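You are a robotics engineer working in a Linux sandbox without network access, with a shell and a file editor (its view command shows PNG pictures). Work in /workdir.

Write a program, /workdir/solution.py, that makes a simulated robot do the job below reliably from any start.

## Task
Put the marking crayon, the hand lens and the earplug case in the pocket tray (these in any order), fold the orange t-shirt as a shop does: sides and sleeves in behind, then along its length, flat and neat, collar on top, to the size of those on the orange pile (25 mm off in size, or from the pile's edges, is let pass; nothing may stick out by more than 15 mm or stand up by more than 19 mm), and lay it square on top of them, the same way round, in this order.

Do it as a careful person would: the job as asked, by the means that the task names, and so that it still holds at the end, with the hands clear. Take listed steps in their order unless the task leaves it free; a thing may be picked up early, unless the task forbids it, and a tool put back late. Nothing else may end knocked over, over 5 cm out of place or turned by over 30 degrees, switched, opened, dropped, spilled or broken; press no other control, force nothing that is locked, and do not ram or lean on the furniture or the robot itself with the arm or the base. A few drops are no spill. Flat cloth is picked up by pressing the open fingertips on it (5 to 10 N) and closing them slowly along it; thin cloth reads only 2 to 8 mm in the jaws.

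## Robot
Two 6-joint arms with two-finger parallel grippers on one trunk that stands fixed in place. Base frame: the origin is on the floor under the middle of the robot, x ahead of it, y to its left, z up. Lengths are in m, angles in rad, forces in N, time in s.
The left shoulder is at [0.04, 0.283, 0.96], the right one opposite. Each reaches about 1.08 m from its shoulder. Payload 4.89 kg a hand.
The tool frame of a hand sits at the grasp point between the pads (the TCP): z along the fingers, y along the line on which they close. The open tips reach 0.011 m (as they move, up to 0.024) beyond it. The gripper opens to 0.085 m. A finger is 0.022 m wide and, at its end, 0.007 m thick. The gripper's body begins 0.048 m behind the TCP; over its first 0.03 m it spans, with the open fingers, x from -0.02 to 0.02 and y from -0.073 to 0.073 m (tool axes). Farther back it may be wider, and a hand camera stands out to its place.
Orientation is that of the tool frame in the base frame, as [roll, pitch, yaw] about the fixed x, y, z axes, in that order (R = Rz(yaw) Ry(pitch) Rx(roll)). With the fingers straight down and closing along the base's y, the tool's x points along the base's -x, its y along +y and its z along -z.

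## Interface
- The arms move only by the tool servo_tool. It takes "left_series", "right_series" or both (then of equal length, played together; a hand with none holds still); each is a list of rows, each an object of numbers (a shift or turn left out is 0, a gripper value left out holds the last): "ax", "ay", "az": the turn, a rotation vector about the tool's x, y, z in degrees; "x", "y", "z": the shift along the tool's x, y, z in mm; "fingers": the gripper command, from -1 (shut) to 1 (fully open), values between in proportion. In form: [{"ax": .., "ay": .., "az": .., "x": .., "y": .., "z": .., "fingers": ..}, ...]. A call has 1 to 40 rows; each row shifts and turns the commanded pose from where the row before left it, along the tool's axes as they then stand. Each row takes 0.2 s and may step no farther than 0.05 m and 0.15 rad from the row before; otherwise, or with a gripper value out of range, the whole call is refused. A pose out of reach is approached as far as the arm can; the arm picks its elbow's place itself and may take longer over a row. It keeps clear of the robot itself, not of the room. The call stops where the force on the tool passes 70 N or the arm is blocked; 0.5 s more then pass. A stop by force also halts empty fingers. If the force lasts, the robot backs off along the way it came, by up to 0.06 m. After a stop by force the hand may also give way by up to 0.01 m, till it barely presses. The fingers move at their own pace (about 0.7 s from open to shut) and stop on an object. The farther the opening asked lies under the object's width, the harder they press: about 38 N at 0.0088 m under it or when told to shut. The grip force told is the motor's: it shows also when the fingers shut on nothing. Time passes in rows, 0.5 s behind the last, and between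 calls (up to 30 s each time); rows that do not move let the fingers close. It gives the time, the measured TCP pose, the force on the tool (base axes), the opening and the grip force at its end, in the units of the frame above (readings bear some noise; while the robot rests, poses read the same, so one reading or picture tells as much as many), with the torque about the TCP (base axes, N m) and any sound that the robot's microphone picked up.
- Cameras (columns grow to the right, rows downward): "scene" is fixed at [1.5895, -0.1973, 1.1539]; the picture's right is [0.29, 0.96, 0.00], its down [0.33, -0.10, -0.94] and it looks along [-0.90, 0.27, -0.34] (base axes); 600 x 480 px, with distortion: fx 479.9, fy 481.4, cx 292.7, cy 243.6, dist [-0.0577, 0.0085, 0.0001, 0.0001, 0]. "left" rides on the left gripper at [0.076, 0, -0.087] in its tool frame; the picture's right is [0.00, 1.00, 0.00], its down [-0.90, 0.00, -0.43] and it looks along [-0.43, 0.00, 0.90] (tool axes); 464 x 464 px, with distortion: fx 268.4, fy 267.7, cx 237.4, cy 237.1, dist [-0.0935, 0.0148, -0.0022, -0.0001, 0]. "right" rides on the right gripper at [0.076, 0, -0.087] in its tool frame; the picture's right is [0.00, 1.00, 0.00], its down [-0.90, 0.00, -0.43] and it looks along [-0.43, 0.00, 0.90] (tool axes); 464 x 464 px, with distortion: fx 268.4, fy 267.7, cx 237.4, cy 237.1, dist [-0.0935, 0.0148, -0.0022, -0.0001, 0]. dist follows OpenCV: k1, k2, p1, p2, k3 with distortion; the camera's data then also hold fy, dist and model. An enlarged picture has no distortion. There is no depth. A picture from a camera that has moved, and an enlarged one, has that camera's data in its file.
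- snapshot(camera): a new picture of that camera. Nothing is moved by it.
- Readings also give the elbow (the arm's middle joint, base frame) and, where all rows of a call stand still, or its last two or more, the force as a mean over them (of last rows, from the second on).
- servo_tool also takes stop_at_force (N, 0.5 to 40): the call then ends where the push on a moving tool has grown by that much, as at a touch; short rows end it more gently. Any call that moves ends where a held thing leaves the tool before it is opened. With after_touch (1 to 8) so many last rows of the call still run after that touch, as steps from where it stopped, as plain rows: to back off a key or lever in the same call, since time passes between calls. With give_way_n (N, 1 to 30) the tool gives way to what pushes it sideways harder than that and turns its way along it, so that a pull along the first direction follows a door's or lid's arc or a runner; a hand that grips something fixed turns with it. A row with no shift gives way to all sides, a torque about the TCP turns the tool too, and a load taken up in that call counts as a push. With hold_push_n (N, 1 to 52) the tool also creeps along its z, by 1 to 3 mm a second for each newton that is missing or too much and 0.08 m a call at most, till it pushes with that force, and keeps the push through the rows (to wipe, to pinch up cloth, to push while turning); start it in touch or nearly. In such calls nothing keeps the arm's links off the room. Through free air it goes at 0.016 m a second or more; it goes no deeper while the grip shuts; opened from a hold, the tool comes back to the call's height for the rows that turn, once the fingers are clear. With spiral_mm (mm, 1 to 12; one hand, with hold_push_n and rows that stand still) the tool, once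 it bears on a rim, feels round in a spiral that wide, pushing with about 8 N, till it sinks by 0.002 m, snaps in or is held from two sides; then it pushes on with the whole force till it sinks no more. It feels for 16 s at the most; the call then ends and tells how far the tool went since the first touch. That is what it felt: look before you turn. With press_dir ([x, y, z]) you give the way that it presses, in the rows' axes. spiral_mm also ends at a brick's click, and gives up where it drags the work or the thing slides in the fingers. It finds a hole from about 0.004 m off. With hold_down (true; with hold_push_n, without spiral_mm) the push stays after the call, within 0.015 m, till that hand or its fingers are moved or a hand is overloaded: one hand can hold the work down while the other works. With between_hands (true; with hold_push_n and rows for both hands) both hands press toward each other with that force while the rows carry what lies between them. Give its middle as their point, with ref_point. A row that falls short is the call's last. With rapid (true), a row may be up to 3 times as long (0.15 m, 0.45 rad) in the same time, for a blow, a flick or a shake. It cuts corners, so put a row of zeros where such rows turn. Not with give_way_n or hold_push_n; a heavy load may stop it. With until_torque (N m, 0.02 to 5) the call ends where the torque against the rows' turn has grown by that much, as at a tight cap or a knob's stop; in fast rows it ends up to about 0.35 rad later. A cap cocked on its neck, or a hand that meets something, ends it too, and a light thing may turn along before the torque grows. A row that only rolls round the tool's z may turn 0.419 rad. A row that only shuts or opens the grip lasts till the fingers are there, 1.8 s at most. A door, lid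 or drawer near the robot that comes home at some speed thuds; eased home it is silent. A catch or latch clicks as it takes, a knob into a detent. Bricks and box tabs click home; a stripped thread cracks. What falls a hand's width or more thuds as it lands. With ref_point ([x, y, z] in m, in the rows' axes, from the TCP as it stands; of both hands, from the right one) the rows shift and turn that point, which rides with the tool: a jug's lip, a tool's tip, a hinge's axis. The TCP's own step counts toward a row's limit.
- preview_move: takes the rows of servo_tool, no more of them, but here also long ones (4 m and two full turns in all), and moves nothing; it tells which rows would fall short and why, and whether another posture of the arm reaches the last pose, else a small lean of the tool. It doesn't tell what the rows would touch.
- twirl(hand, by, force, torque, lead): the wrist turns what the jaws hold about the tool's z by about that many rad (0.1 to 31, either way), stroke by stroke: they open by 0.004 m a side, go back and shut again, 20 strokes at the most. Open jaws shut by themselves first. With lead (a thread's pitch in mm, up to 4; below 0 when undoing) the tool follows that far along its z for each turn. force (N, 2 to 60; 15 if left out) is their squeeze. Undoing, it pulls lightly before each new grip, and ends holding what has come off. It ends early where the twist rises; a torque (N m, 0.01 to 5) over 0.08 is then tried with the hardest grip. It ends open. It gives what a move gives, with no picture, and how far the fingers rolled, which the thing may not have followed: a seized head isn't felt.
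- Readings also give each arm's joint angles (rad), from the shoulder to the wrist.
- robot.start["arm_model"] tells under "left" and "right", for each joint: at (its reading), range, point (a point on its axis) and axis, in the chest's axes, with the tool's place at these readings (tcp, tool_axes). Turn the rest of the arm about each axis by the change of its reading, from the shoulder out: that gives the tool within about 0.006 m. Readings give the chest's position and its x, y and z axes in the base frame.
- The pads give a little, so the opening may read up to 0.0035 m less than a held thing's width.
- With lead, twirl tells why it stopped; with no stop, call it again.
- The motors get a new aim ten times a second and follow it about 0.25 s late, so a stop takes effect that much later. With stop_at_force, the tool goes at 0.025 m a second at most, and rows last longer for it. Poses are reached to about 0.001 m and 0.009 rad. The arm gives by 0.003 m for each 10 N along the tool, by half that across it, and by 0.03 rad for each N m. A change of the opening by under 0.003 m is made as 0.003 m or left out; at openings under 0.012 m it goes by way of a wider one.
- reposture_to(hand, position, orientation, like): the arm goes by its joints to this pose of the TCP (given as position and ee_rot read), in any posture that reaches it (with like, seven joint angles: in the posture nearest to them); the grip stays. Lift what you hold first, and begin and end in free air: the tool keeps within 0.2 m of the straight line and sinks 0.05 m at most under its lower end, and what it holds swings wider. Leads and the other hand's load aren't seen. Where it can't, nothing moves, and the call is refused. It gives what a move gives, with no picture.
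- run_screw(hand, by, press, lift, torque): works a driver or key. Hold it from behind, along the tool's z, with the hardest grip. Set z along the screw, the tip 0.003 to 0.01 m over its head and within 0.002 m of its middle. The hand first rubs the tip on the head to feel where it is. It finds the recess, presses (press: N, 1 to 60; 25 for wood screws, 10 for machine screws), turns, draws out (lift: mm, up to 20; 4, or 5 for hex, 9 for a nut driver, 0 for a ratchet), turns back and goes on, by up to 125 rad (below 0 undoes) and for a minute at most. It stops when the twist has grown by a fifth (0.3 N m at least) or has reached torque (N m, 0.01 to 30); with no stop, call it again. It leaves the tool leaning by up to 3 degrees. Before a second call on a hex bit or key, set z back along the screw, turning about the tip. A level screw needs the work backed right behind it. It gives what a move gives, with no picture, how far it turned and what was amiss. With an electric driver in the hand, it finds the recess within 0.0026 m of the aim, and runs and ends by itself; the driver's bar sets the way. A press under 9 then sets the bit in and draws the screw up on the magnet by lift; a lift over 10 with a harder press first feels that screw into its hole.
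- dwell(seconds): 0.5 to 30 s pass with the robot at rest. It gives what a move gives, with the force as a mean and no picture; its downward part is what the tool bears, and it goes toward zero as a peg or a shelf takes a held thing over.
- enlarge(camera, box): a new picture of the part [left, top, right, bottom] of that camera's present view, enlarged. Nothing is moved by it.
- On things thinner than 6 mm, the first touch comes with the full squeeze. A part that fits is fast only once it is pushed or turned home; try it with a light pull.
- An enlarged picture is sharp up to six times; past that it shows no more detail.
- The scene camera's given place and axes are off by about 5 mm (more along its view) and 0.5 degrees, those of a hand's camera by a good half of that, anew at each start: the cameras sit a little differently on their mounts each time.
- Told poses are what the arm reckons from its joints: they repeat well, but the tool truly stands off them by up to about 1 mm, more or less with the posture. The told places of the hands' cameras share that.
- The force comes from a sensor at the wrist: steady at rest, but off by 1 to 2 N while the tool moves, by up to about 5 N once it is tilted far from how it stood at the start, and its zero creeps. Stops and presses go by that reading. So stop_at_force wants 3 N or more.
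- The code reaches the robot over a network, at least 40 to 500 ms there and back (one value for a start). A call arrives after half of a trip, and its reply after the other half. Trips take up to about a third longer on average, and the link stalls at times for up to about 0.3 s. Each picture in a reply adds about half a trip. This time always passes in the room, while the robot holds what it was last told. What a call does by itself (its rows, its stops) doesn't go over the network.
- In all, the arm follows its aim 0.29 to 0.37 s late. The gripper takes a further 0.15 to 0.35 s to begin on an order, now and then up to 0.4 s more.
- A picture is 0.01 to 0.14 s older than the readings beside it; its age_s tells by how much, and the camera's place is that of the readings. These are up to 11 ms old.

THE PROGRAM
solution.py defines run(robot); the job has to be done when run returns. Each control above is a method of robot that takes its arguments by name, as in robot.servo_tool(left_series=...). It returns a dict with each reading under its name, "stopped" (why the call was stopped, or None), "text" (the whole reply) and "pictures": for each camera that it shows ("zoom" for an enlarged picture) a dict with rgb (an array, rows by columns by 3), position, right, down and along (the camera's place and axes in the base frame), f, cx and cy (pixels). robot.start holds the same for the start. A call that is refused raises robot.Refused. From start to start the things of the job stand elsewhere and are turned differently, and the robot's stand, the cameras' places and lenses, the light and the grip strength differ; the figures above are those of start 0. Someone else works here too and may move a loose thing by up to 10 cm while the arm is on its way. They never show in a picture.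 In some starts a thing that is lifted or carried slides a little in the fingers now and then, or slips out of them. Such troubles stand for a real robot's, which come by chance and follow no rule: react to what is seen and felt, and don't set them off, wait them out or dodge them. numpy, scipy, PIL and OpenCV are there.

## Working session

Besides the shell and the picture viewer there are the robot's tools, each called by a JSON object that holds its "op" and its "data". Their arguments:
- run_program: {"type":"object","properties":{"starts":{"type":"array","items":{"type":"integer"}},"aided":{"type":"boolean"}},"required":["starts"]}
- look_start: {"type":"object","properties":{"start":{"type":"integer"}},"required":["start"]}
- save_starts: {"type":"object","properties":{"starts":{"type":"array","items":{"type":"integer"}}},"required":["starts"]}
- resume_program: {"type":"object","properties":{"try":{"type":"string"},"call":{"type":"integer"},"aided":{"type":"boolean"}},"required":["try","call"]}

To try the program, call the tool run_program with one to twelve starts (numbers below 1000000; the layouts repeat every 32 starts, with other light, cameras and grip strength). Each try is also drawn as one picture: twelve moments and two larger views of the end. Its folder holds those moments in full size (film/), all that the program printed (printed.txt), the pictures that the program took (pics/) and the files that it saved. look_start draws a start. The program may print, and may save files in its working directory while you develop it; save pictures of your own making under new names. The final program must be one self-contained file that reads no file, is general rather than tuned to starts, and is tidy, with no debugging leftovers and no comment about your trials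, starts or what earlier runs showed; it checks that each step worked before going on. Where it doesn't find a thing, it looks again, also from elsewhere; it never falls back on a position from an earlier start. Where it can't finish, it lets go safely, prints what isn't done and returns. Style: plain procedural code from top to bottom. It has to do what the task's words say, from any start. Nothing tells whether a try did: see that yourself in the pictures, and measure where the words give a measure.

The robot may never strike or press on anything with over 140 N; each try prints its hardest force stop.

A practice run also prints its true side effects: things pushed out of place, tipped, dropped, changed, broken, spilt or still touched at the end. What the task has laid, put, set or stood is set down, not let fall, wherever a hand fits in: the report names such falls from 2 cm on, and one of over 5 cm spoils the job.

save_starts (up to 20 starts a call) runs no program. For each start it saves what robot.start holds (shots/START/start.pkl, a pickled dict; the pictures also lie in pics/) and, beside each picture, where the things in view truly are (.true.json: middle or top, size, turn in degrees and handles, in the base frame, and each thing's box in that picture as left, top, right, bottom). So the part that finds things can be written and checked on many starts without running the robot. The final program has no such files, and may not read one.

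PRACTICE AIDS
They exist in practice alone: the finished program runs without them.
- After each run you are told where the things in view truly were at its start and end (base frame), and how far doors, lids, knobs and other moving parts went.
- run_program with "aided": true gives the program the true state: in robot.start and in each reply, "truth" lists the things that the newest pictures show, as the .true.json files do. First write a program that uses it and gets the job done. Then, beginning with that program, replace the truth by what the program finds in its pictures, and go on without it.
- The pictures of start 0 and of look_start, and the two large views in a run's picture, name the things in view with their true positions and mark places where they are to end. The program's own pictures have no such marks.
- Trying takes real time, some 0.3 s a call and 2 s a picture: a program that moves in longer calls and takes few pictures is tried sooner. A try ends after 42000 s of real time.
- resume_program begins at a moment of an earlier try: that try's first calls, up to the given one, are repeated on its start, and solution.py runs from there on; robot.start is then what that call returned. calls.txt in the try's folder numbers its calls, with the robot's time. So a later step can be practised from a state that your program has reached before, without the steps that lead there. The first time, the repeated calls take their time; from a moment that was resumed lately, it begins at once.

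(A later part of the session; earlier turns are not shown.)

View /workdir/tmp/s.png

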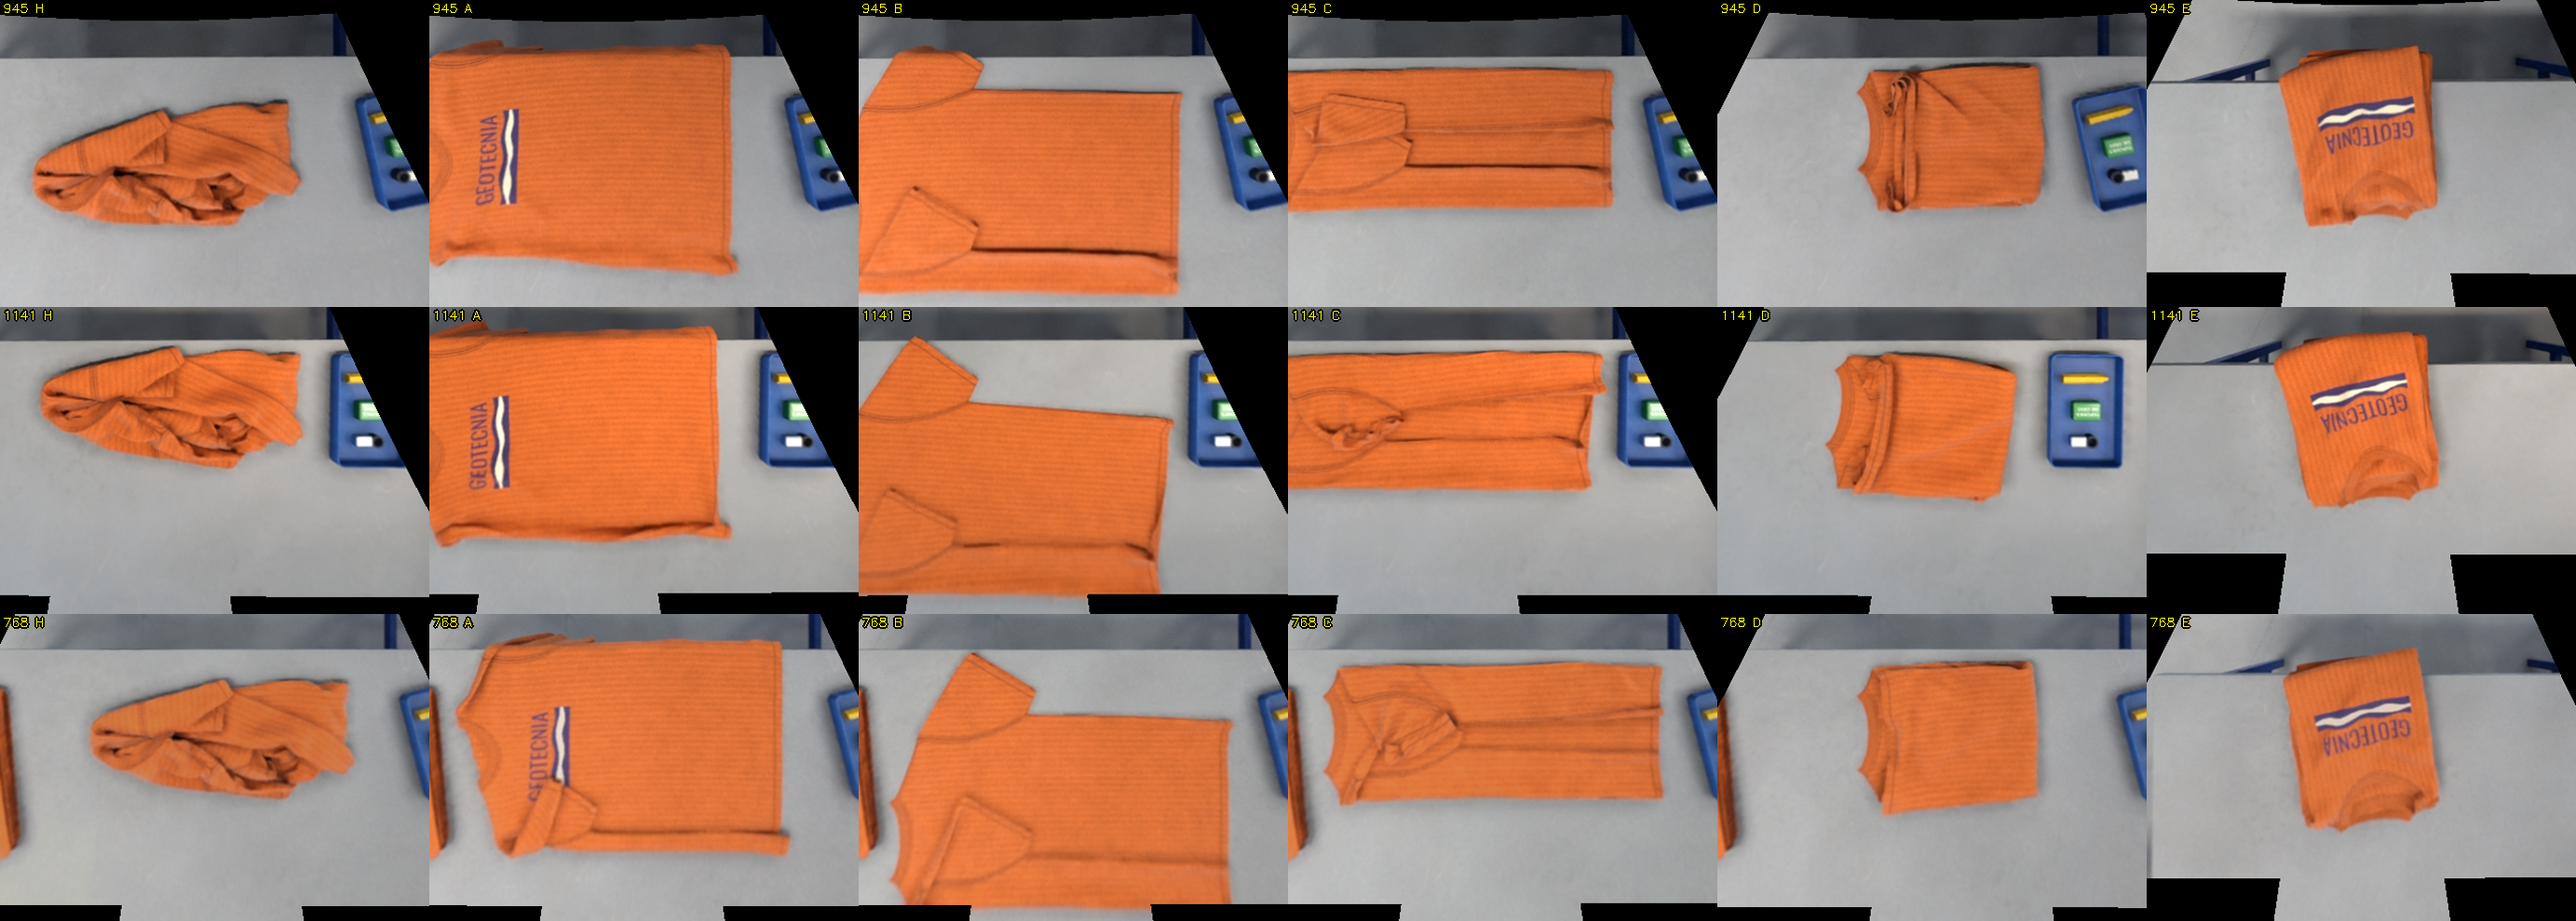

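```bash
cd /workdir && cut -c1-260 runs/014_start945/log.txt | grep -v "^\[[0-9|.]*\] \(close\|picked\|set down\|tray check\|items\)" | tail -n 95
```

```text
[463|217.2] STEP 0 area 0.1
[463|217.2] pinch {'left': [0.881, 0.154, 0.766, -82.243, 0.0, 0.0], 'right': [0.84, -0.267, 0.778, 7.757, 0.0, 0.0]}
[496|225.6] down l [0.881 0.154 0.768] F[-0.9, -0.7, 7.2] g30.0/1 | r [ 0.84  -0.268  0.778] F[0.1, -0.2, 3.2] g39.6/0
[627|228.4] shut l [0.882 0.154 0.769] F[0.0, -0.1, 6.1] g3.6/23 | r [ 0.84  -0.268  0.778] F[0.0, 0.3, 2.0] g3.9/22
[732|229.9] held l [0.881 0.154 0.786] F[-0.4, 0.1, 0.5] g3.6/23 | r [ 0.84  -0.268  0.797] F[0.4, -0.1, -0.6] g3.9/22
[935|235.4] taut 0.53 0.15
[991|237.5] taut 0.563 0.55
[1024|238.7] taut 0.586 2.35
[1035|238.7] Ahang l [0.498 0.17  1.224] F[-0.2, -2.4, -0.1] g3.6/23 | r [ 0.498 -0.415  1.223] F[-0.4, 2.3, -1.0] g3.9/23 [[0.497, 0.189, 1.199], [0.489, 0.137, 0.773], [0.471, -0.377, 0.661], [0.505, -0.347, 1.061]] [0.558, -0.44, 1.015] 1.211
[1206|244.7] laid [  1.006   0.19    0.772 -90.137  13.892  -1.653] [ 1.012 -0.395  0.776 -0.514  8.069 -1.188]
[1346|251.9] A l [0.5   0.599 1.079] F[-0.2, -0.2, 0.0] g85.2/0 | r [ 0.697 -0.121  1.218] F[0.1, -0.5, -0.4] g85.2/0 [[1.052, 0.176, 0.755], [0.618, 0.165, 0.715], [0.595, -0.363, 0.605], [0.88, -0.342, 0.741]] [0.844, -0.467, 0.742] 0.776
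[1346|251.9] face up? 0.279 90.976 [0.075 0.075 0.071]
[1346|251.9] STEP 1 area 0.279
[1346|251.9] first 90.976 -0.678 tuck 0.008
[1346|251.9] pinch {'left': [0.676, 0.156, 0.768, -89.024, 0.0, 0.0], 'right': [0.686, -0.436, 0.768, 90.976, 0.0, 0.0]}
[1440|262.8] down l [0.676 0.155 0.763] F[-1.4, 0.2, 10.8] g50.7/1 | r [ 0.686 -0.436  0.763] F[-1.7, -0.1, 10.0] g50.4/2
[1560|266.1] shut l [0.677 0.155 0.766] F[-1.7, -1.9, 16.6] g3.6/23 | r [ 0.688 -0.436  0.766] F[0.7, 0.0, 15.0] g3.9/23
[1613|267.5] held l [0.676 0.156 0.778] F[-0.2, -0.6, -0.1] g3.6/23 | r [ 0.686 -0.436  0.778] F[-0.2, -0.1, -1.2] g3.9/22
[1737|271.6] taut 0.608 0.35
[1769|272.9] taut 0.62 0.95
[1802|274.1] taut 0.632 1.6
[1816|274.1] Bhang l [0.508 0.211 1.243] F[0.1, -1.8, 0.1] g3.6/23 | r [ 0.508 -0.42   1.243] F[0.0, 1.4, -1.2] g3.9/22 [[0.51, 0.225, 0.843], [0.49, 0.215, 1.161], [0.476, -0.326, 1.047], [0.512, -0.312, 0.722]] [0.497, -0.442, 1.07] 1.237
[1995|280.8] laid [  1.064   0.194   0.773 -89.996  31.578  -2.953] [ 1.066 -0.435  0.773 90.089 23.677 -3.265]
[2157|288.5] B l [0.499 0.598 1.081] F[-0.1, -0.4, 0.1] g85.2/0 | r [ 0.697 -0.124  1.22 ] F[-0.5, -0.4, -0.5] g85.2/0 [[0.71, 0.211, 0.742], [1.034, 0.196, 0.759], [0.906, -0.343, 0.746], [0.608, -0.331, 0.702]] [0.937, -0.458, 0.742] 0.764
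[2157|288.5] one side? True [0.405 0.407 0.407 0.408] 3080
[2157|288.5] STEP 2 area 0.287
[2157|288.5] second -0.674 1.101 [ 0.604 -0.316] [ 0.64  -0.184] [0.098 0.148]
[2157|288.5] pinch {'left': [0.713, 0.198, 0.77, -90.674, 0.0, 0.0], 'right': [0.656, -0.36, 0.77, 89.326, 0.0, 0.0]}
[2224|297.5] down l [0.715 0.197 0.765] F[0.1, -0.1, 8.8] g36.9/1 | r [ 0.657 -0.36   0.765] F[-1.7, 0.1, 12.2] g36.9/2
[2436|303.4] shut l [0.715 0.197 0.766] F[2.1, 0.2, 11.8] g2.7/23 | r [ 0.658 -0.36   0.766] F[1.0, 0.0, 12.7] g3.3/7
[2483|304.9] held l [0.713 0.197 0.78 ] F[-0.4, -0.4, 0.2] g2.7/23 | r [ 0.656 -0.36   0.78 ] F[-0.4, 0.0, -0.7] g2.7/6
[2558|307.3] again l [0.713 0.197 0.78 ] F[-0.3, -0.1, 0.1] g2.7/23 | r [ 0.656 -0.36   0.784] F[0.0, 0.2, -0.9] g2.4/23
[2753|313.8] Claid l [0.742 0.198 0.781] F[-0.4, -0.4, 0.6] g2.7/23 | r [ 0.793 -0.359  0.781] F[-0.1, -0.4, -0.1] g2.4/23 [[0.74, 0.208, 0.768], [0.857, 0.204, 0.759], [0.742, -0.336, 0.745], [0.735, -0.367, 0.751]] [0.776, -0.45, 0.742] 0.781
[2872|321.8] C l [0.501 0.6   1.08 ] F[-0.1, -0.4, 0.6] g85.2/0 | r [ 0.699 -0.123  1.221] F[-0.2, -0.4, -0.6] g85.2/0 [[0.758, 0.205, 0.762], [0.857, 0.204, 0.759], [0.742, -0.336, 0.745], [0.728, -0.363, 0.753]] [0.776, -0.45, 0.742] 0.77
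[2872|321.8] strip {'centre': [0.789, -0.126], 'heading': 90.239, 'length': 0.7, 'width': 0.28, 'stray': 0.006} [[-6, -6, -6, -4, -4, -3, -3, -3, -1, -1, 1, 1, 1, 1, 1, 1, 1, 0, 0, 0, 0, 0, 0, 0, 0, 0, 0, 0, 0, 1, 1, 1], [-4, -4, -4, -4, -2, -2, 0, -2, 0, 0, 0
[2872|321.8] STEP 3 area 0.189
[2872|321.8] strip {'centre': [0.789, -0.126], 'heading': 90.239, 'length': 0.7, 'width': 0.28, 'stray': 0.006} [[-6, -6, -6, -4, -4, -3, -3, -3, -1, -1, 1, 1, 1, 1, 1, 1, 1, 0, 0, 0, 0, 0, 0, 0, 0, 0, 0, 0, 0, 1, 1, 1], [-4, -4, -4, -4, -2, -2, 0, -2, 0, 0, 0
[2872|321.8] pinch {'left': [0.901, 0.206, 0.767, 0.239, 0.0, 0.0], 'right': [0.664, 0.208, 0.77, 0.239, 30.0, 0.125]}
[2981|332.3] down l [0.902 0.205 0.763] F[-1.6, -1.1, 8.6] g56.7/2 | r [0.67  0.209 0.764] F[-2.7, -1.0, 6.9] g56.4/2
[3101|334.7] shut l [0.902 0.204 0.768] F[-1.2, -0.9, 16.4] g5.7/18 | r [0.67  0.208 0.769] F[-0.1, -2.5, 14.0] g5.1/22
[3172|336.1] held l [0.901 0.206 0.777] F[-0.3, -0.2, -0.3] g5.1/16 | r [0.67  0.208 0.779] F[-0.4, -0.1, -1.4] g3.9/23
[3392|340.0] Dlift l [0.898 0.225 1.185] F[-0.5, 0.8, -0.7] g5.1/16 | r [0.665 0.211 1.183] F[-1.4, -1.2, -2.5] g3.6/23 [[0.763, 0.216, 1.173], [0.863, 0.224, 1.18], [0.741, -0.009, 0.745], [0.726, -0.036, 0.753]] [0.774, -0.125, 0.742] 1.189
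[3671|344.4] collar -0.339 -0.357 [0.787 0.207]
[3898|347.6] Dlaid l [ 0.898 -0.052  0.792] F[0.1, 0.5, 0.8] g5.1/16 | r [ 0.662 -0.052  0.793] F[0.1, 0.5, -1.1] g3.6/23 [[0.742, -0.089, 0.765], [0.871, -0.056, 0.784], [0.742, -0.014, 0.745], [0.728, -0.041, 0.749]] [0.775, -0.128, 0.742] 0.795
[4178|357.1] D l [0.501 0.6   1.078] F[-0.3, 0.0, 0.4] g85.2/0 | r [0.698 0.06  1.221] F[-0.8, -0.3, -0.4] g85.2/0 [[0.738, -0.083, 0.766], [0.868, -0.089, 0.766], [0.742, -0.014, 0.745], [0.728, -0.041, 0.749]] [0.775, -0.128, 0.742] 0.792
[4178|357.1] strip {'centre': [0.788, 0.037], 'heading': 92.461, 'length': 0.376, 'width': 0.283, 'stray': 0.004} [[3, -4, -2, 2, 1, 1, 0, 1, 0, 0, 0, -1, -1, -2, 0, 3], [1, -1, -2, -3, -2, -1, 0, 1, 2, 3, 3, 2, 1, 0, -1, -2]]
[4178|357.1] STEP 4 area 0.099
[4178|357.1] strip {'centre': [0.788, 0.037], 'heading': 92.461, 'length': 0.376, 'width': 0.283, 'stray': 0.004} [[3, -4, -2, 2, 1, 1, 0, 1, 0, 0, 0, -1, -1, -2, 0, 3], [1, -1, -2, -3, -2, -1, 0, 1, 2, 3, 3, 2, 1, 0, -1, -2]]
[4192|361.8] pile {'centre': array([ 0.90989697, -0.67619885]), 'length': 0.3667158508300781, 'width': 0.2837340087890625, 'heading': 4.205356597900391}
[4256|375.7] drawn l [0.5  0.6  1.08] F[-0.3, -0.3, 0.4] g85.2/0 | r [ 0.727 -0.344  0.786] F[2.2, -5.5, 9.3] g86.1/0
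[4269|377.9] pile {'centre': array([ 0.73133838, -0.35113562]), 'length': 0.36456488037109375, 'width': 0.2832132568359375, 'heading': 2.12109637260437}
[4281|380.9] P l [0.5  0.6  1.08] F[-0.3, -0.2, 0.2] g85.2/0 | r [0.696 0.038 1.222] F[-0.6, -0.4, -0.5] g85.2/0 [[0.738, -0.083, 0.766], [0.868, -0.089, 0.766], [0.742, -0.014, 0.745], [0.728, -0.041, 0.749]] [0.775, -0.128, 0.742] 0.792
[4281|380.9] strip {'centre': [0.786, 0.037], 'heading': 92.671, 'length': 0.372, 'width': 0.28, 'stray': 0.003} [[2, -3, -2, 3, 2, 1, 0, 0, 0, 0, 0, -1, -2, -2, 1, 2], [1, 0, -2, -3, -2, -1, -1, 0, 1, 2, 2, 2, 2, 1, -1, -3]]
[4281|380.9] pinch {'left': [0.673, -0.105, 0.767, 2.671, 29.734, 6.393], 'right': [0.905, -0.076, 0.763, 2.671, -0.233, 4.995]}
[4449|389.9] down l [ 0.678 -0.104  0.759] F[-1.5, -0.2, 6.7] g85.5/2 | r [ 0.905 -0.076  0.755] F[-0.8, -1.8, 10.2] g86.1/1
[4874|395.2] shut l [ 0.675 -0.106  0.771] F[0.7, -1.5, 11.3] g9.6/23 | r [ 0.906 -0.076  0.772] F[-0.2, 1.0, 10.2] g11.7/22
[4978|396.6] held l [ 0.674 -0.105  0.784] F[1.1, -0.2, 0.4] g8.4/22 | r [ 0.905 -0.077  0.785] F[-1.0, -0.2, -0.4] g9.9/19
[4978|396.6] hang 0.271 0.372
[5184|399.9] Elift l [6.620e-01 1.000e-03 1.137e+00] F[1.6, 0.6, -1.5] g8.1/21 | r [0.893 0.019 1.137] F[-2.5, -0.7, -2.0] g9.9/18 [[0.733, 0.023, 1.131], [0.861, 0.007, 1.135], [0.761, 0.005, 1.03], [0.725, 0.013, 1.068]] [0.766, -0.01, 1.107] 1.157
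[5447|405.7] Ehang l [ 0.51  -0.232  1.138] F[-0.6, 1.7, -1.5] g7.2/18 | r [ 0.536 -0.473  1.134] F[0.0, 0.6, -1.1] g9.9/19 [[0.525, -0.308, 1.135], [0.526, -0.44, 1.144], [0.526, -0.335, 1.029], [0.532, -0.294, 1.065]] [0.505, -0.337, 1.109] 1.154
[5805|412.1] Elaid l [ 0.804 -0.221  0.831] F[-1.4, 1.0, -0.5] g7.2/18 | r [ 0.83  -0.463  0.827] F[-1.9, 0.4, 0.3] g9.9/19 [[0.836, -0.293, 0.824], [0.818, -0.431, 0.836], [0.749, -0.331, 0.793], [0.779, -0.288, 0.788]] [0.797, -0.328, 0.81] 0.847
[6058|420.6] E l [0.502 0.602 1.076] F[-0.2, -0.3, 0.1] g85.2/0 | r [ 0.603 -0.352  1.222] F[-0.5, -0.1, -0.7] g84.9/0 [[0.847, -0.295, 0.807], [0.884, -0.422, 0.795], [0.748, -0.331, 0.793], [0.779, -0.288, 0.789]] [0.868, -0.319, 0.788] 0.825
[6058|420.6] stack 0.0 1003 {'centre': array([ 0.73133838, -0.35113562]), 'length': 0.36456488037109375, 'width': 0.2832132568359375, 'heading': 2.12109637260437}
[6058|420.6] FAIL the shirt does not lie square and face up on the pile l [0.502 0.602 1.076] F[-0.2, -0.3, 0.1] g85.2/0 | r [ 0.603 -0.352  1.222] F[-0.5, -0.1, -0.7] g84.9/0
[6061|420.6] X l [0.502 0.602 1.076] F[-0.2, -0.3, 0.1] g85.2/0 | r [ 0.603 -0.352  1.222] F[-0.5, -0.1, -0.7] g84.9/0 [[0.847, -0.295, 0.807], [0.884, -0.422, 0.795], [0.748, -0.331, 0.793], [0.779, -0.288, 0.789]] [0.868, -0.319, 0.788] 0.825
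[6186|440.8] pat l [0.5   0.601 1.08 ] F[-0.3, -0.4, 0.0] g85.2/0 | r [ 0.579 -0.272  0.809] F[0.0, -0.1, 2.2] g60.0/1
[6323|446.0] pat l [0.5  0.6  1.08] F[-0.2, 0.1, 0.4] g85.2/0 | r [ 0.586 -0.442  0.807] F[0.1, 0.2, 4.0] g60.3/1
[6456|451.7] pat l [0.5  0.6  1.08] F[-0.2, -0.2, 0.6] g85.2/0 | r [ 0.844 -0.433  0.806] F[-1.6, -0.6, 7.1] g60.9/2
[6620|458.7] pat l [0.5   0.601 1.08 ] F[-0.2, -0.5, 0.7] g85.2/0 | r [ 0.838 -0.261  0.807] F[-1.2, 0.0, 5.0] g60.3/1
[6679|463.8] S2 l [0.5  0.6  1.08] F[0.1, -0.5, 0.6] g85.2/0 | r [ 0.702 -0.281  1.079] F[-0.5, -0.7, -0.8] g60.0/0 [[0.848, -0.294, 0.793], [0.884, -0.423, 0.793], [0.748, -0.331, 0.793], [0.779, -0.287, 0.789]] [0.871, -0.319, 0.781] 0.821
[6686|466.5] pile {'centre': array([ 0.72377246, -0.36797778]), 'length': 0.35501455688476563, 'width': 0.31441970825195314, 'heading': 3.4064435958862305}
[6686|466.5] push [ 0.165 -0.32 ] [array([  0.6756472 ,  -0.1761092 ,   0.75482969, -86.26860261,
         0.52063315,  -7.98304084]), array([  0.77888858,  -0.53008505,   0.75482969, -86.26860261,
         0.52063315,  -7.98304084])]
[6895|480.6] pushed l [0.5  0.6  1.08] F[-0.1, -0.1, 0.4] g85.2/0 | r [ 0.78  -0.531  0.754] F[-0.2, 1.5, -0.4] g84.9/0
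[6910|484.5] pile {'centre': array([ 0.81936896, -0.70094727]), 'length': 0.3555692443847656, 'width': 0.313283447265625, 'heading': 6.536633491516113}
[6910|484.5] push [0.091 0.019] [array([ 0.79657169, -0.89744123,  0.75482969, 93.73139739, -0.52063315,
        7.98304084]), array([ 0.79738725, -0.83872304,  0.75482969, 93.73139739, -0.52063315,
        7.98304084])]
[6955|493.2] pushed l [0.5  0.6  1.08] F[0.0, -0.4, 0.5] g85.2/0 | r [ 0.798 -0.84   0.754] F[-1.6, -2.0, -0.1] g85.2/0
[7014|497.1] pile {'centre': array([ 0.81996869, -0.69739508]), 'length': 0.3556203308105469, 'width': 0.30697097778320315, 'heading': 5.885987281799316}
[7014|497.1] push [0.09  0.015] [array([ 0.79717142, -0.89388905,  0.75482969, 93.73139739, -0.52063315,
        7.98304084]), array([ 0.79734058, -0.83872609,  0.75482969, 93.73139739, -0.52063315,
        7.98304084])]
[7060|507.6] pushed l [0.5  0.6  1.08] F[-0.1, 0.2, 0.9] g85.2/0 | r [ 0.797 -0.839  0.755] F[-1.2, -1.6, -0.5] g84.9/0
[7118|512.3] pile {'centre': array([ 0.81984741, -0.69709747]), 'length': 0.3555235290527344, 'width': 0.3068128356933594, 'heading': 5.974323749542236}
[7118|512.3] push [0.09  0.015] [array([ 0.58643587, -0.74235572,  0.75482969,  3.73139739,  7.98304084,
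        0.52063315]), array([ 0.71534277, -0.7191873 ,  0.75482969,  3.73139739,  7.98304084,
        0.52063315])]
[7179|522.9] pushed l [0.5  0.6  1.08] F[0.0, 0.0, 0.6] g85.2/0 | r [ 0.715 -0.719  0.753] F[-2.6, -0.3, 0.5] g85.2/0
[7196|526.7] pile {'centre': array([ 0.89583344, -0.68569482]), 'length': 0.35518502807617186, 'width': 0.3063184814453125, 'heading': 5.806726932525635}
[7204|529.0] tray {'centre': array([0.80285681, 0.36818036]), 'length': 0.22630250549316405, 'width': 0.14338328552246093, 'heading': 11.888657569885254}
[7232|539.7] tray drawn l [0.836 0.216 0.778] F[0.0, -0.1, 0.6] g0.0/19 | r [ 0.5   -0.6    1.078] F[-0.1, 0.0, -0.2] g84.9/0
[7247|544.4] tray {'centre': array([0.82388928, 0.26800531]), 'length': 0.22603111267089843, 'width': 0.14287818908691408, 'heading': 13.190610885620117}
[7258|547.8] F l [0.501 0.6   1.081] F[-0.1, 0.0, 0.9] g85.2/0 | r [ 0.764 -0.685  1.222] F[-0.3, -0.2, -1.0] g84.9/0 [[1.017, -0.609, 0.793], [1.058, -0.736, 0.793], [0.919, -0.65, 0.793], [0.948, -0.605, 0.789]] [1.041, -0.634, 0.781] 0.821
```

```bash
cd /workdir && python3 dev/sheet.py 014 tmp/s.png Ahang,Bhang,Claid,Dlift,Dlaid,Elift,Ehang,Elaid 945,865 400 4
```

```text
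(no output)
```

View /workdir/tmp/s.png

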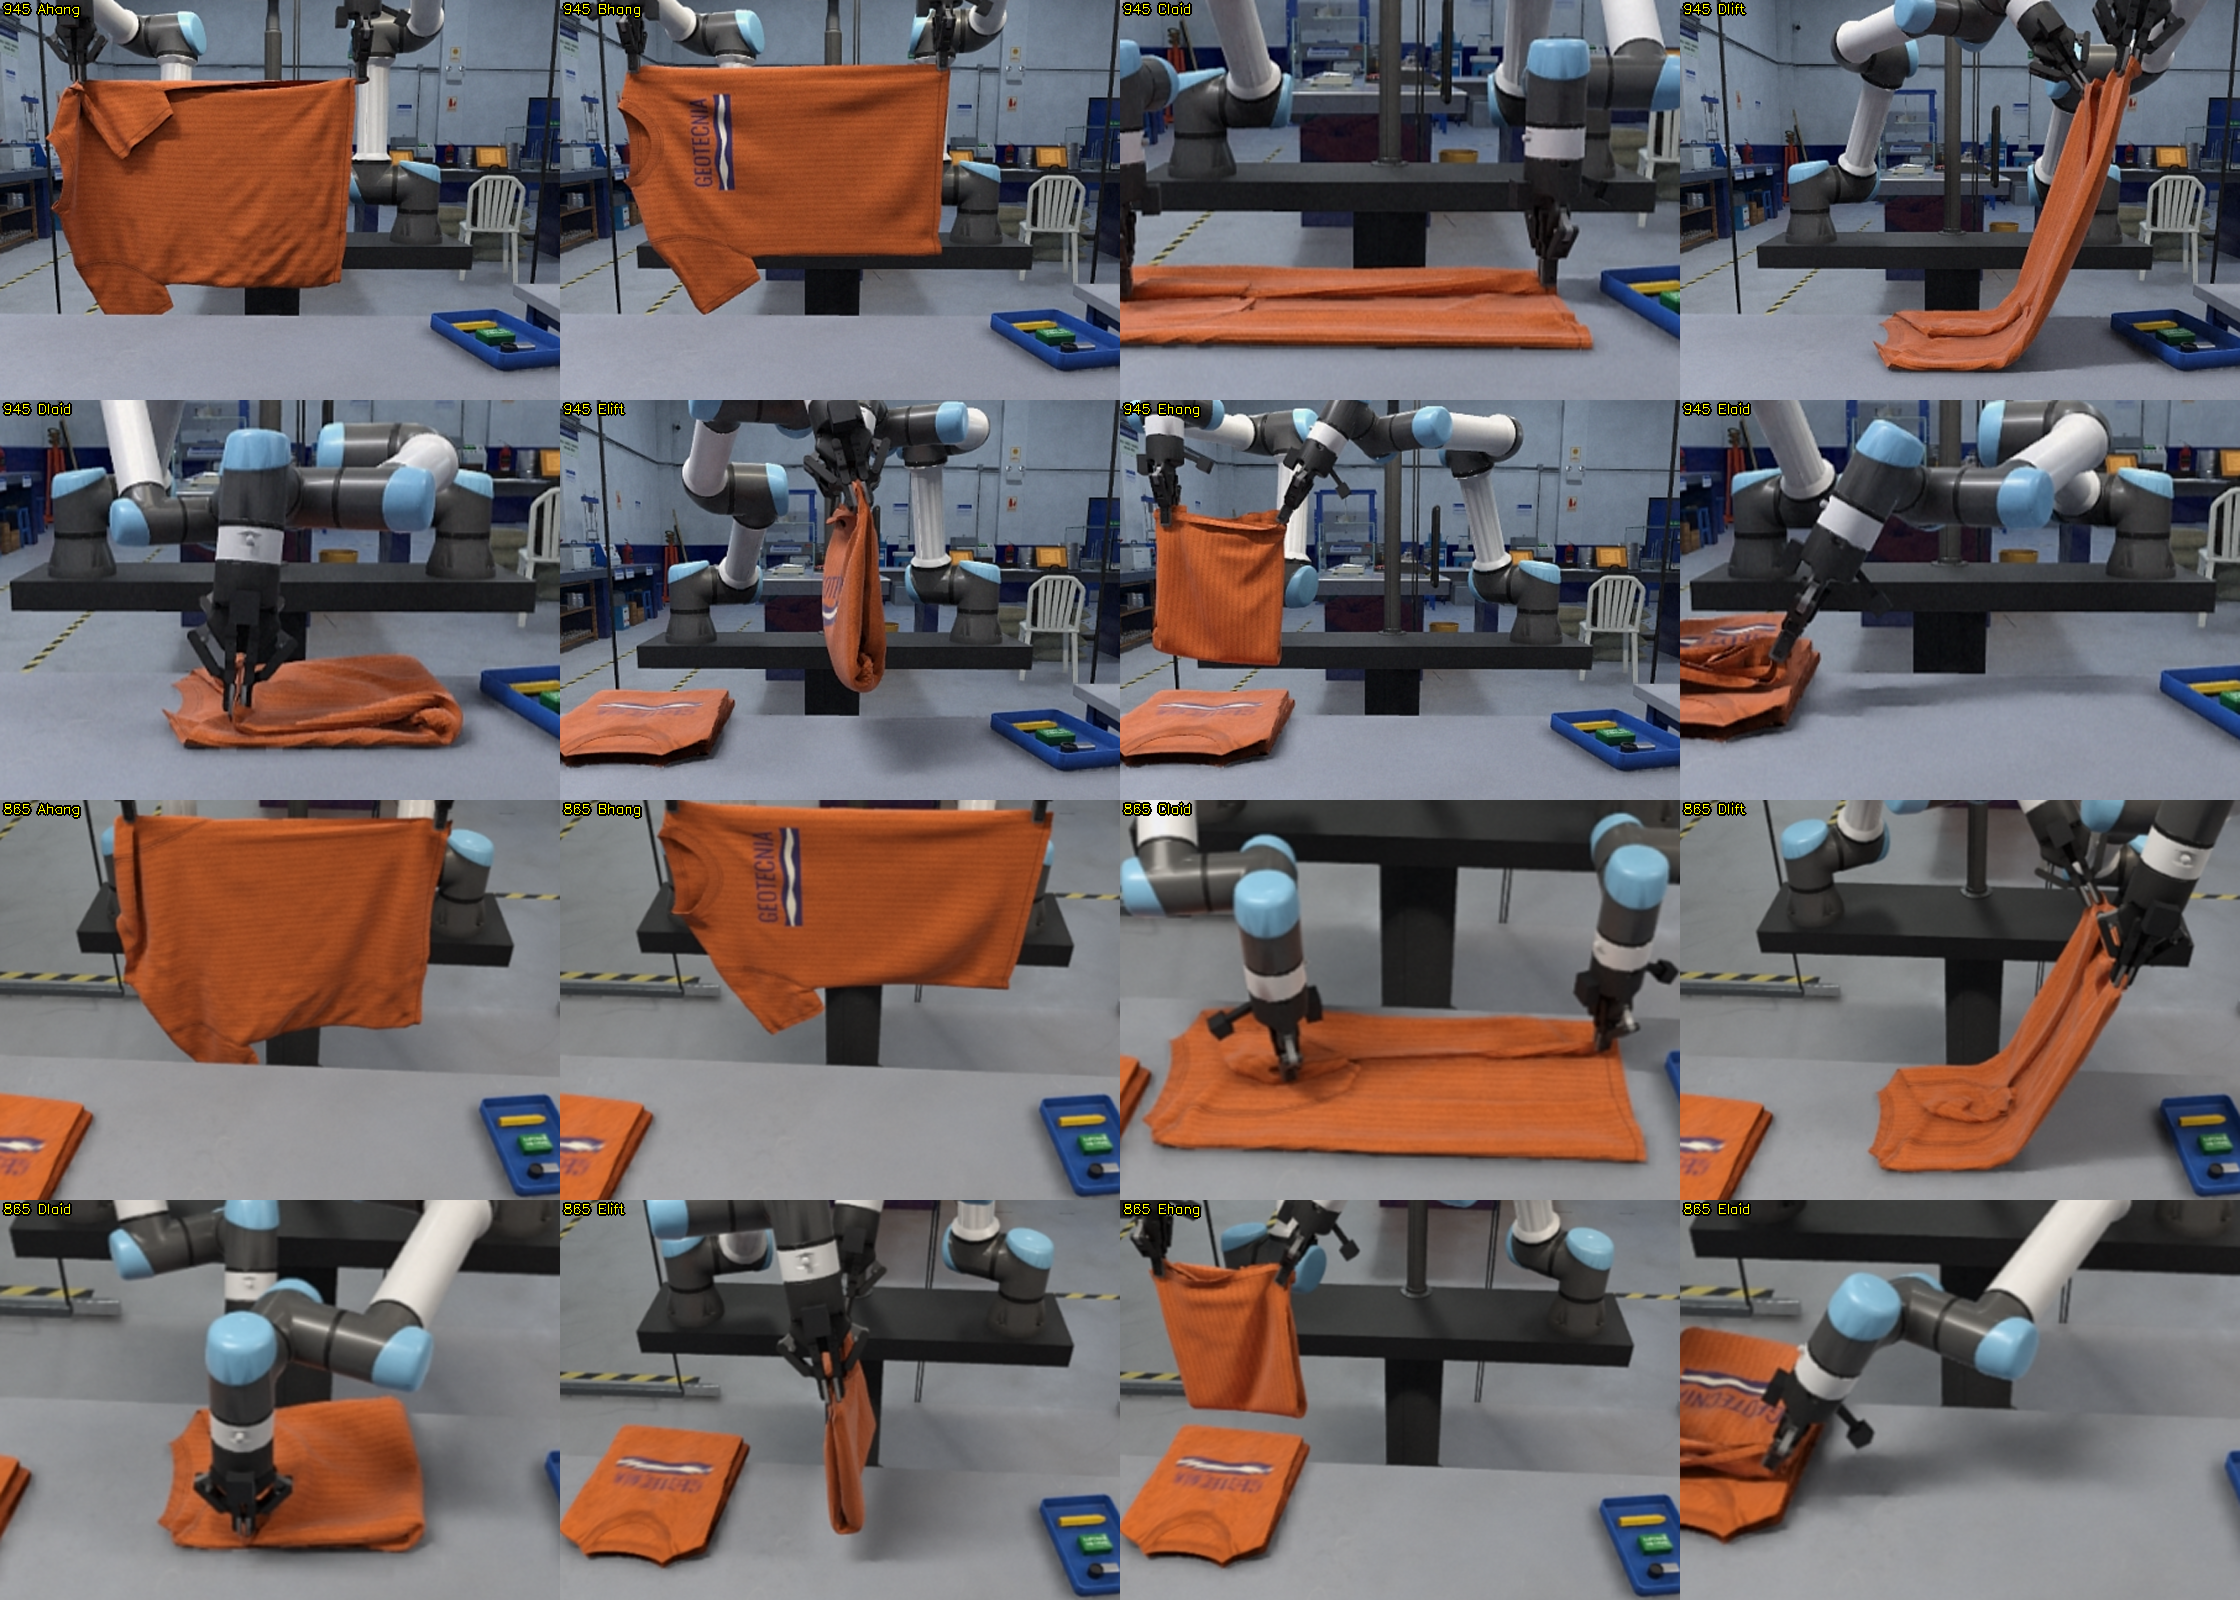

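```bash
cd /workdir && python3 tmp/t10.py 014 945 1141 768 865 904 1098 1006; cat dev/big.py; grep -h "^\[[0-9|.]*\] \(A\|B\|C\|D\|E\) " runs/014_start1141/log.txt runs/014_start768/log.txt runs/014_start865/log.txt| sed 's/ l \[.*g8[0-9.]*\/[0-9]* \[\[/ [[/'
```

```text
945 A hem 1.0 ink 0.0 len 0.190 near 1.9 far -4.9 flaps [0.079 0.076 0.078 0.073] tuck 0.006 area 0.279
     B far -0.7 near -1.2 hem 0.0 [0.405 0.407 0.407 0.408]  C 0.2 hem prof [0, -5, -5, -8, -6, -6, -2] top [14, 0, 17, 27, 1, 19, 33]
1141 A hem 0.0 ink -1.4 len 0.182 near 1.9 far 1.6 flaps [0.097 0.091 0.091 0.085] tuck -0.001 area 0.264
     B far 0.0 near -4.8 hem -5.4 [0.359 0.369 0.377 0.383]  C 0.2 hem prof [22, 18, 30, -2, -8, -8, -2] top [22, 10, 24, 22, 1, 17, 25]
768 A hem 0.0 ink -0.9 len 0.156 near 0.5 far 0.0 flaps [0.089 0.087 0.091 0.085] tuck 0.007 area 0.264
     B far 0.0 near -1.7 hem 0.0 [0.378 0.382 0.386 0.386]  C 0.0 hem prof [0, -4, -4, -6, -6, -2, 2] top [26, 10, 2, 22, 8, 4, 26]
865 A hem 12.5 ink -2.3 len 0.148 near 11.3 far 0.4 flaps [0.095 0.096 0.092 0.078] tuck 0.094 area 0.206
     B far -1.4 near 9.0 hem 8.8 [0.294 0.282 0.258 0.254]  C 1.2 hem prof [4, 1, 3, -1, 2, 10, 9] top [29, 14, 0, 14, 7, 0, 14]
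904 A hem 7.6 ink 1.8 len 0.150 near 3.8 far 0.0 flaps [0.108 0.119 0.121 0.112] tuck 0.019 area 0.252
     B far 0.0 near -3.1 hem -3.4 [0.37  0.376 0.38  0.384]  C 0.7 hem prof [12, 8, 16, -2, -8, -11, -9] top [13, 13, 23, 22, 1, 25, 39]
1098 A hem 6.0 ink -3.2 len 0.157 near 1.9 far -9.3 flaps [0.108 0.115 0.122 0.114] tuck 0.023 area 0.242
     B far 1.3 near -4.2 hem -3.8 [0.349 0.361 0.37  0.377]  C -0.2 hem prof [13, 17, 11, -1, -7, -11, -9] top [23, 19, 33, 25, 2, 20, 34]
1006 A hem 2.9 ink 0.0 len 0.078 near 1.9 far 1.4 flaps [0.128 0.13  0.134 0.119] tuck 0.071 area 0.234
     B far 1.4 near 0.8 hem 0.0 [0.318 0.322 0.322 0.321]  C 0.3 hem prof [8, 2, 0, -1, 0, 0, 0] top [60, 42, 26, 3, 35, 29, 13]
"""python3 dev/big.py out.png cols run_start:tag ... gridded ortho of survey pngs with truth marks"""
import sys,glob,pickle,cv2,numpy as np
sys.path.insert(0,'/workdir/dev'); from view import *
ims=[]
for a in sys.argv[3:]:
    d,t=a.split(':'); d='/workdir/runs/'+d.replace('_','_start')
    fs=[f for f in sorted(glob.glob(f'{d}/p*_{t}_*.pkl')) if 'scene' not in f]
    y0=-0.45 if t[0]!='E' else -0.9
    box=(0.54,1.2,y0,y0+0.8); res=0.0016; z=0.746 if t[0]!='E' else 0.79
    pics=[pickle.load(open(f,'rb')) for f in fs]
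    o=[ortho(p[0],z,*box,res) for p in pics]
    im=o[-1].copy()
    if len(o)>1: im[:,250:]=o[-2][:,250:]
    im=grid(im,box[0],box[2],res); mark(im,pics[-1][1],box[0],box[2],res)
    cv2.putText(im,a,(200,im.shape[0]-8),0,0.6,(0,255,255),2); ims.append(im)
c=int(sys.argv[2])
while len(ims)%c: ims.append(ims[0]*0)
cv2.imwrite(sys.argv[1],np.vstack([np.hstack(ims[i:i+c]) for i in range(0,len(ims),c)]))
[1078|212.4] A [[0.959, 0.175, 0.743], [0.565, 0.145, 0.721], [0.537, -0.389, 0.621], [0.84, -0.336, 0.741]] [0.807, -0.481, 0.742] 0.781
[1961|247.6] B [[0.741, 0.201, 0.744], [1.004, 0.153, 0.758], [0.898, -0.391, 0.747], [0.589, -0.337, 0.748]] [0.935, -0.492, 0.742] 0.77
[2754|278.0] C [[0.67, 0.196, 0.766], [0.784, 0.153, 0.758], [0.684, -0.382, 0.745], [0.755, -0.325, 0.779]] [0.72, -0.483, 0.742] 0.78
[3975|309.4] D [[0.648, -0.137, 0.75], [0.796, -0.137, 0.751], [0.688, -0.083, 0.745], [0.762, -0.046, 0.764]] [0.717, -0.186, 0.742] 0.789
[5654|369.5] E [[0.781, -0.32, 0.791], [0.806, -0.458, 0.788], [0.709, -0.366, 0.789], [0.613, -0.427, 0.786]] [0.819, -0.377, 0.781] 0.828
[1043|184.3] A [[0.951, 0.292, 0.758], [0.567, 0.284, 0.725], [0.544, -0.229, 0.621], [0.87, -0.164, 0.761]] [0.776, -0.321, 0.742] 0.777
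[1739|213.6] B [[0.724, 0.321, 0.742], [1.006, 0.311, 0.748], [0.893, -0.231, 0.755], [0.605, -0.222, 0.748]] [0.968, -0.349, 0.742] 0.769
[2510|242.8] C [[0.694, 0.316, 0.762], [0.785, 0.314, 0.747], [0.68, -0.219, 0.755], [0.788, -0.228, 0.766]] [0.75, -0.341, 0.742] 0.773
[3433|270.1] D [[0.708, -0.105, 0.744], [0.822, -0.098, 0.749], [0.677, -0.006, 0.753], [0.786, -0.016, 0.76]] [0.749, -0.128, 0.742] 0.788
[5092|319.5] E [[0.843, -0.285, 0.79], [0.862, -0.388, 0.786], [0.685, -0.312, 0.791], [0.737, -0.373, 0.784]] [0.843, -0.311, 0.786] 0.824
[1248|221.3] A [[0.946, 0.303, 0.748], [0.573, 0.193, 0.751], [0.655, -0.198, 0.752], [0.947, -0.146, 0.741]] [0.946, -0.274, 0.749] 0.799
[2950|283.4] B [[0.793, 0.296, 0.743], [0.989, 0.239, 0.745], [0.796, -0.189, 0.761], [0.763, -0.2, 0.76]] [1.084, -0.276, 0.755] 0.777
[6061|381.8] C [[0.652, 0.314, 0.76], [0.783, 0.314, 0.746], [0.667, -0.204, 0.749], [0.72, -0.193, 0.767]] [0.761, -0.335, 0.742] 0.773
[6932|415.8] D [[0.704, -0.1, 0.748], [0.801, -0.074, 0.754], [0.655, -0.024, 0.745], [0.707, -0.014, 0.761]] [0.754, -0.152, 0.742] 0.787
[7826|470.9] E [[0.822, -0.333, 0.79], [0.777, -0.431, 0.791], [0.72, -0.282, 0.793], [0.717, -0.331, 0.784]] [0.847, -0.38, 0.781] 0.824
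```

```bash
cd /workdir && cat dev/stack.py; python3 dev/stack.py 014 tmp/s.png 768,865,945,1141 S2
```

```text
"""python3 dev/stack.py RUN out.png starts tag : ortho + stereo height map of the stack, pile outline drawn"""
import sys,glob,pickle,re,cv2,numpy as np
G={}; exec(open('/workdir/src/a_base.py').read()+open('/workdir/src/b_vision.py').read(),G)
def warp(pic,X,Y,z):
    u,v,r,d=G['project'](pic,np.stack([X,Y,np.full_like(X,z)],-1))
    ok=(u>1)&(u<462)&(v>1)&(v<462)&((d<0.125)|((np.abs(r)<0.24)&(d<0.5)))
    return cv2.remap(pic['rgb'],np.float32(u),np.float32(v),cv2.INTER_CUBIC),ok
def height(p,q,X,Y,zs):
    C=[]
    for z in zs:
        (a,oa),(b,ob)=warp(p,X,Y,z),warp(q,X,Y,z)
        a,b=[np.log(i.astype(np.float32).sum(2)+10) for i in (a,b)]
        a,b=[cv2.GaussianBlur(i,(0,0),.8)-cv2.GaussianBlur(i,(0,0),4) for i in (a,b)]
        f=lambda i:cv2.GaussianBlur(i,(0,0),5)
        c=f(a*b)/np.sqrt(f(a*a)*f(b*b)+1e-10)
        C.append(cv2.GaussianBlur(c,(0,0),3)*(oa&ob))
    C=np.array(C); return np.array(zs)[C.argmax(0)],C.max(0)
if __name__=='__main__':
    run,out,starts,tag=sys.argv[1:5]; cells=[]
    for s in starts.split(','):
        d=f'/workdir/runs/{run}_start{s}'; L=open(d+'/log.txt').read()
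        l=[l for l in L.splitlines() if '] stack ' in l][0]
        m=re.search(r"\[\s*([-\d.]+)\s*,\s*([-\d.]+)\s*\]\), 'length': ([\d.]+), 'width': ([\d.]+), 'heading': ([-\d.]+)",l)
        cx,cy,ln,w,h=map(float,m.groups()); res=.001
        A,B=np.meshgrid(np.arange(-.225,.225,res),np.arange(-.185,.185,res),indexing='ij')
        P=np.array([cx,cy])+G['turned'](np.stack([A,B],-1),h); X,Y=P[...,0],P[...,1]
        fs=sorted(glob.glob(f'{d}/p*_{tag}_right.pkl'))
        if len(fs)<2: continue
        p,q=[pickle.load(open(f,'rb'))[0] for f in fs[:2]]
        Z,C=height(p,q,X,Y,np.arange(.77,.845,.002))
        (a,_),(b,_)=warp(p,X,Y,.795),warp(q,X,Y,.795); im=np.where((B<0)[...,None],a,b)[...,::-1].copy()
        hm=cv2.applyColorMap(np.uint8(np.clip((Z-.779)/.05,0,1)*255),cv2.COLORMAP_JET); hm[C<.35]=0
        for i in (im,hm):
            cv2.rectangle(i,(int(185-w*500),int(225-ln*500)),(int(185+w*500),int(225+ln*500)),(255,255,255),1)
        ins=(np.abs(A)<.15)&(np.abs(B)<.12)&(C>.4)
        cv2.putText(im,f'{s} {tag}',(3,14),0,.5,(0,0,0),2); cv2.putText(hm,'med %.0f p90 %.0f'%tuple((np.percentile(Z[ins],[50,90])-.779)*1000),(3,14),0,.5,(255,255,255),1)
        cells.append(np.vstack([im,hm]))
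    cv2.imwrite(out,np.hstack(cells))
```

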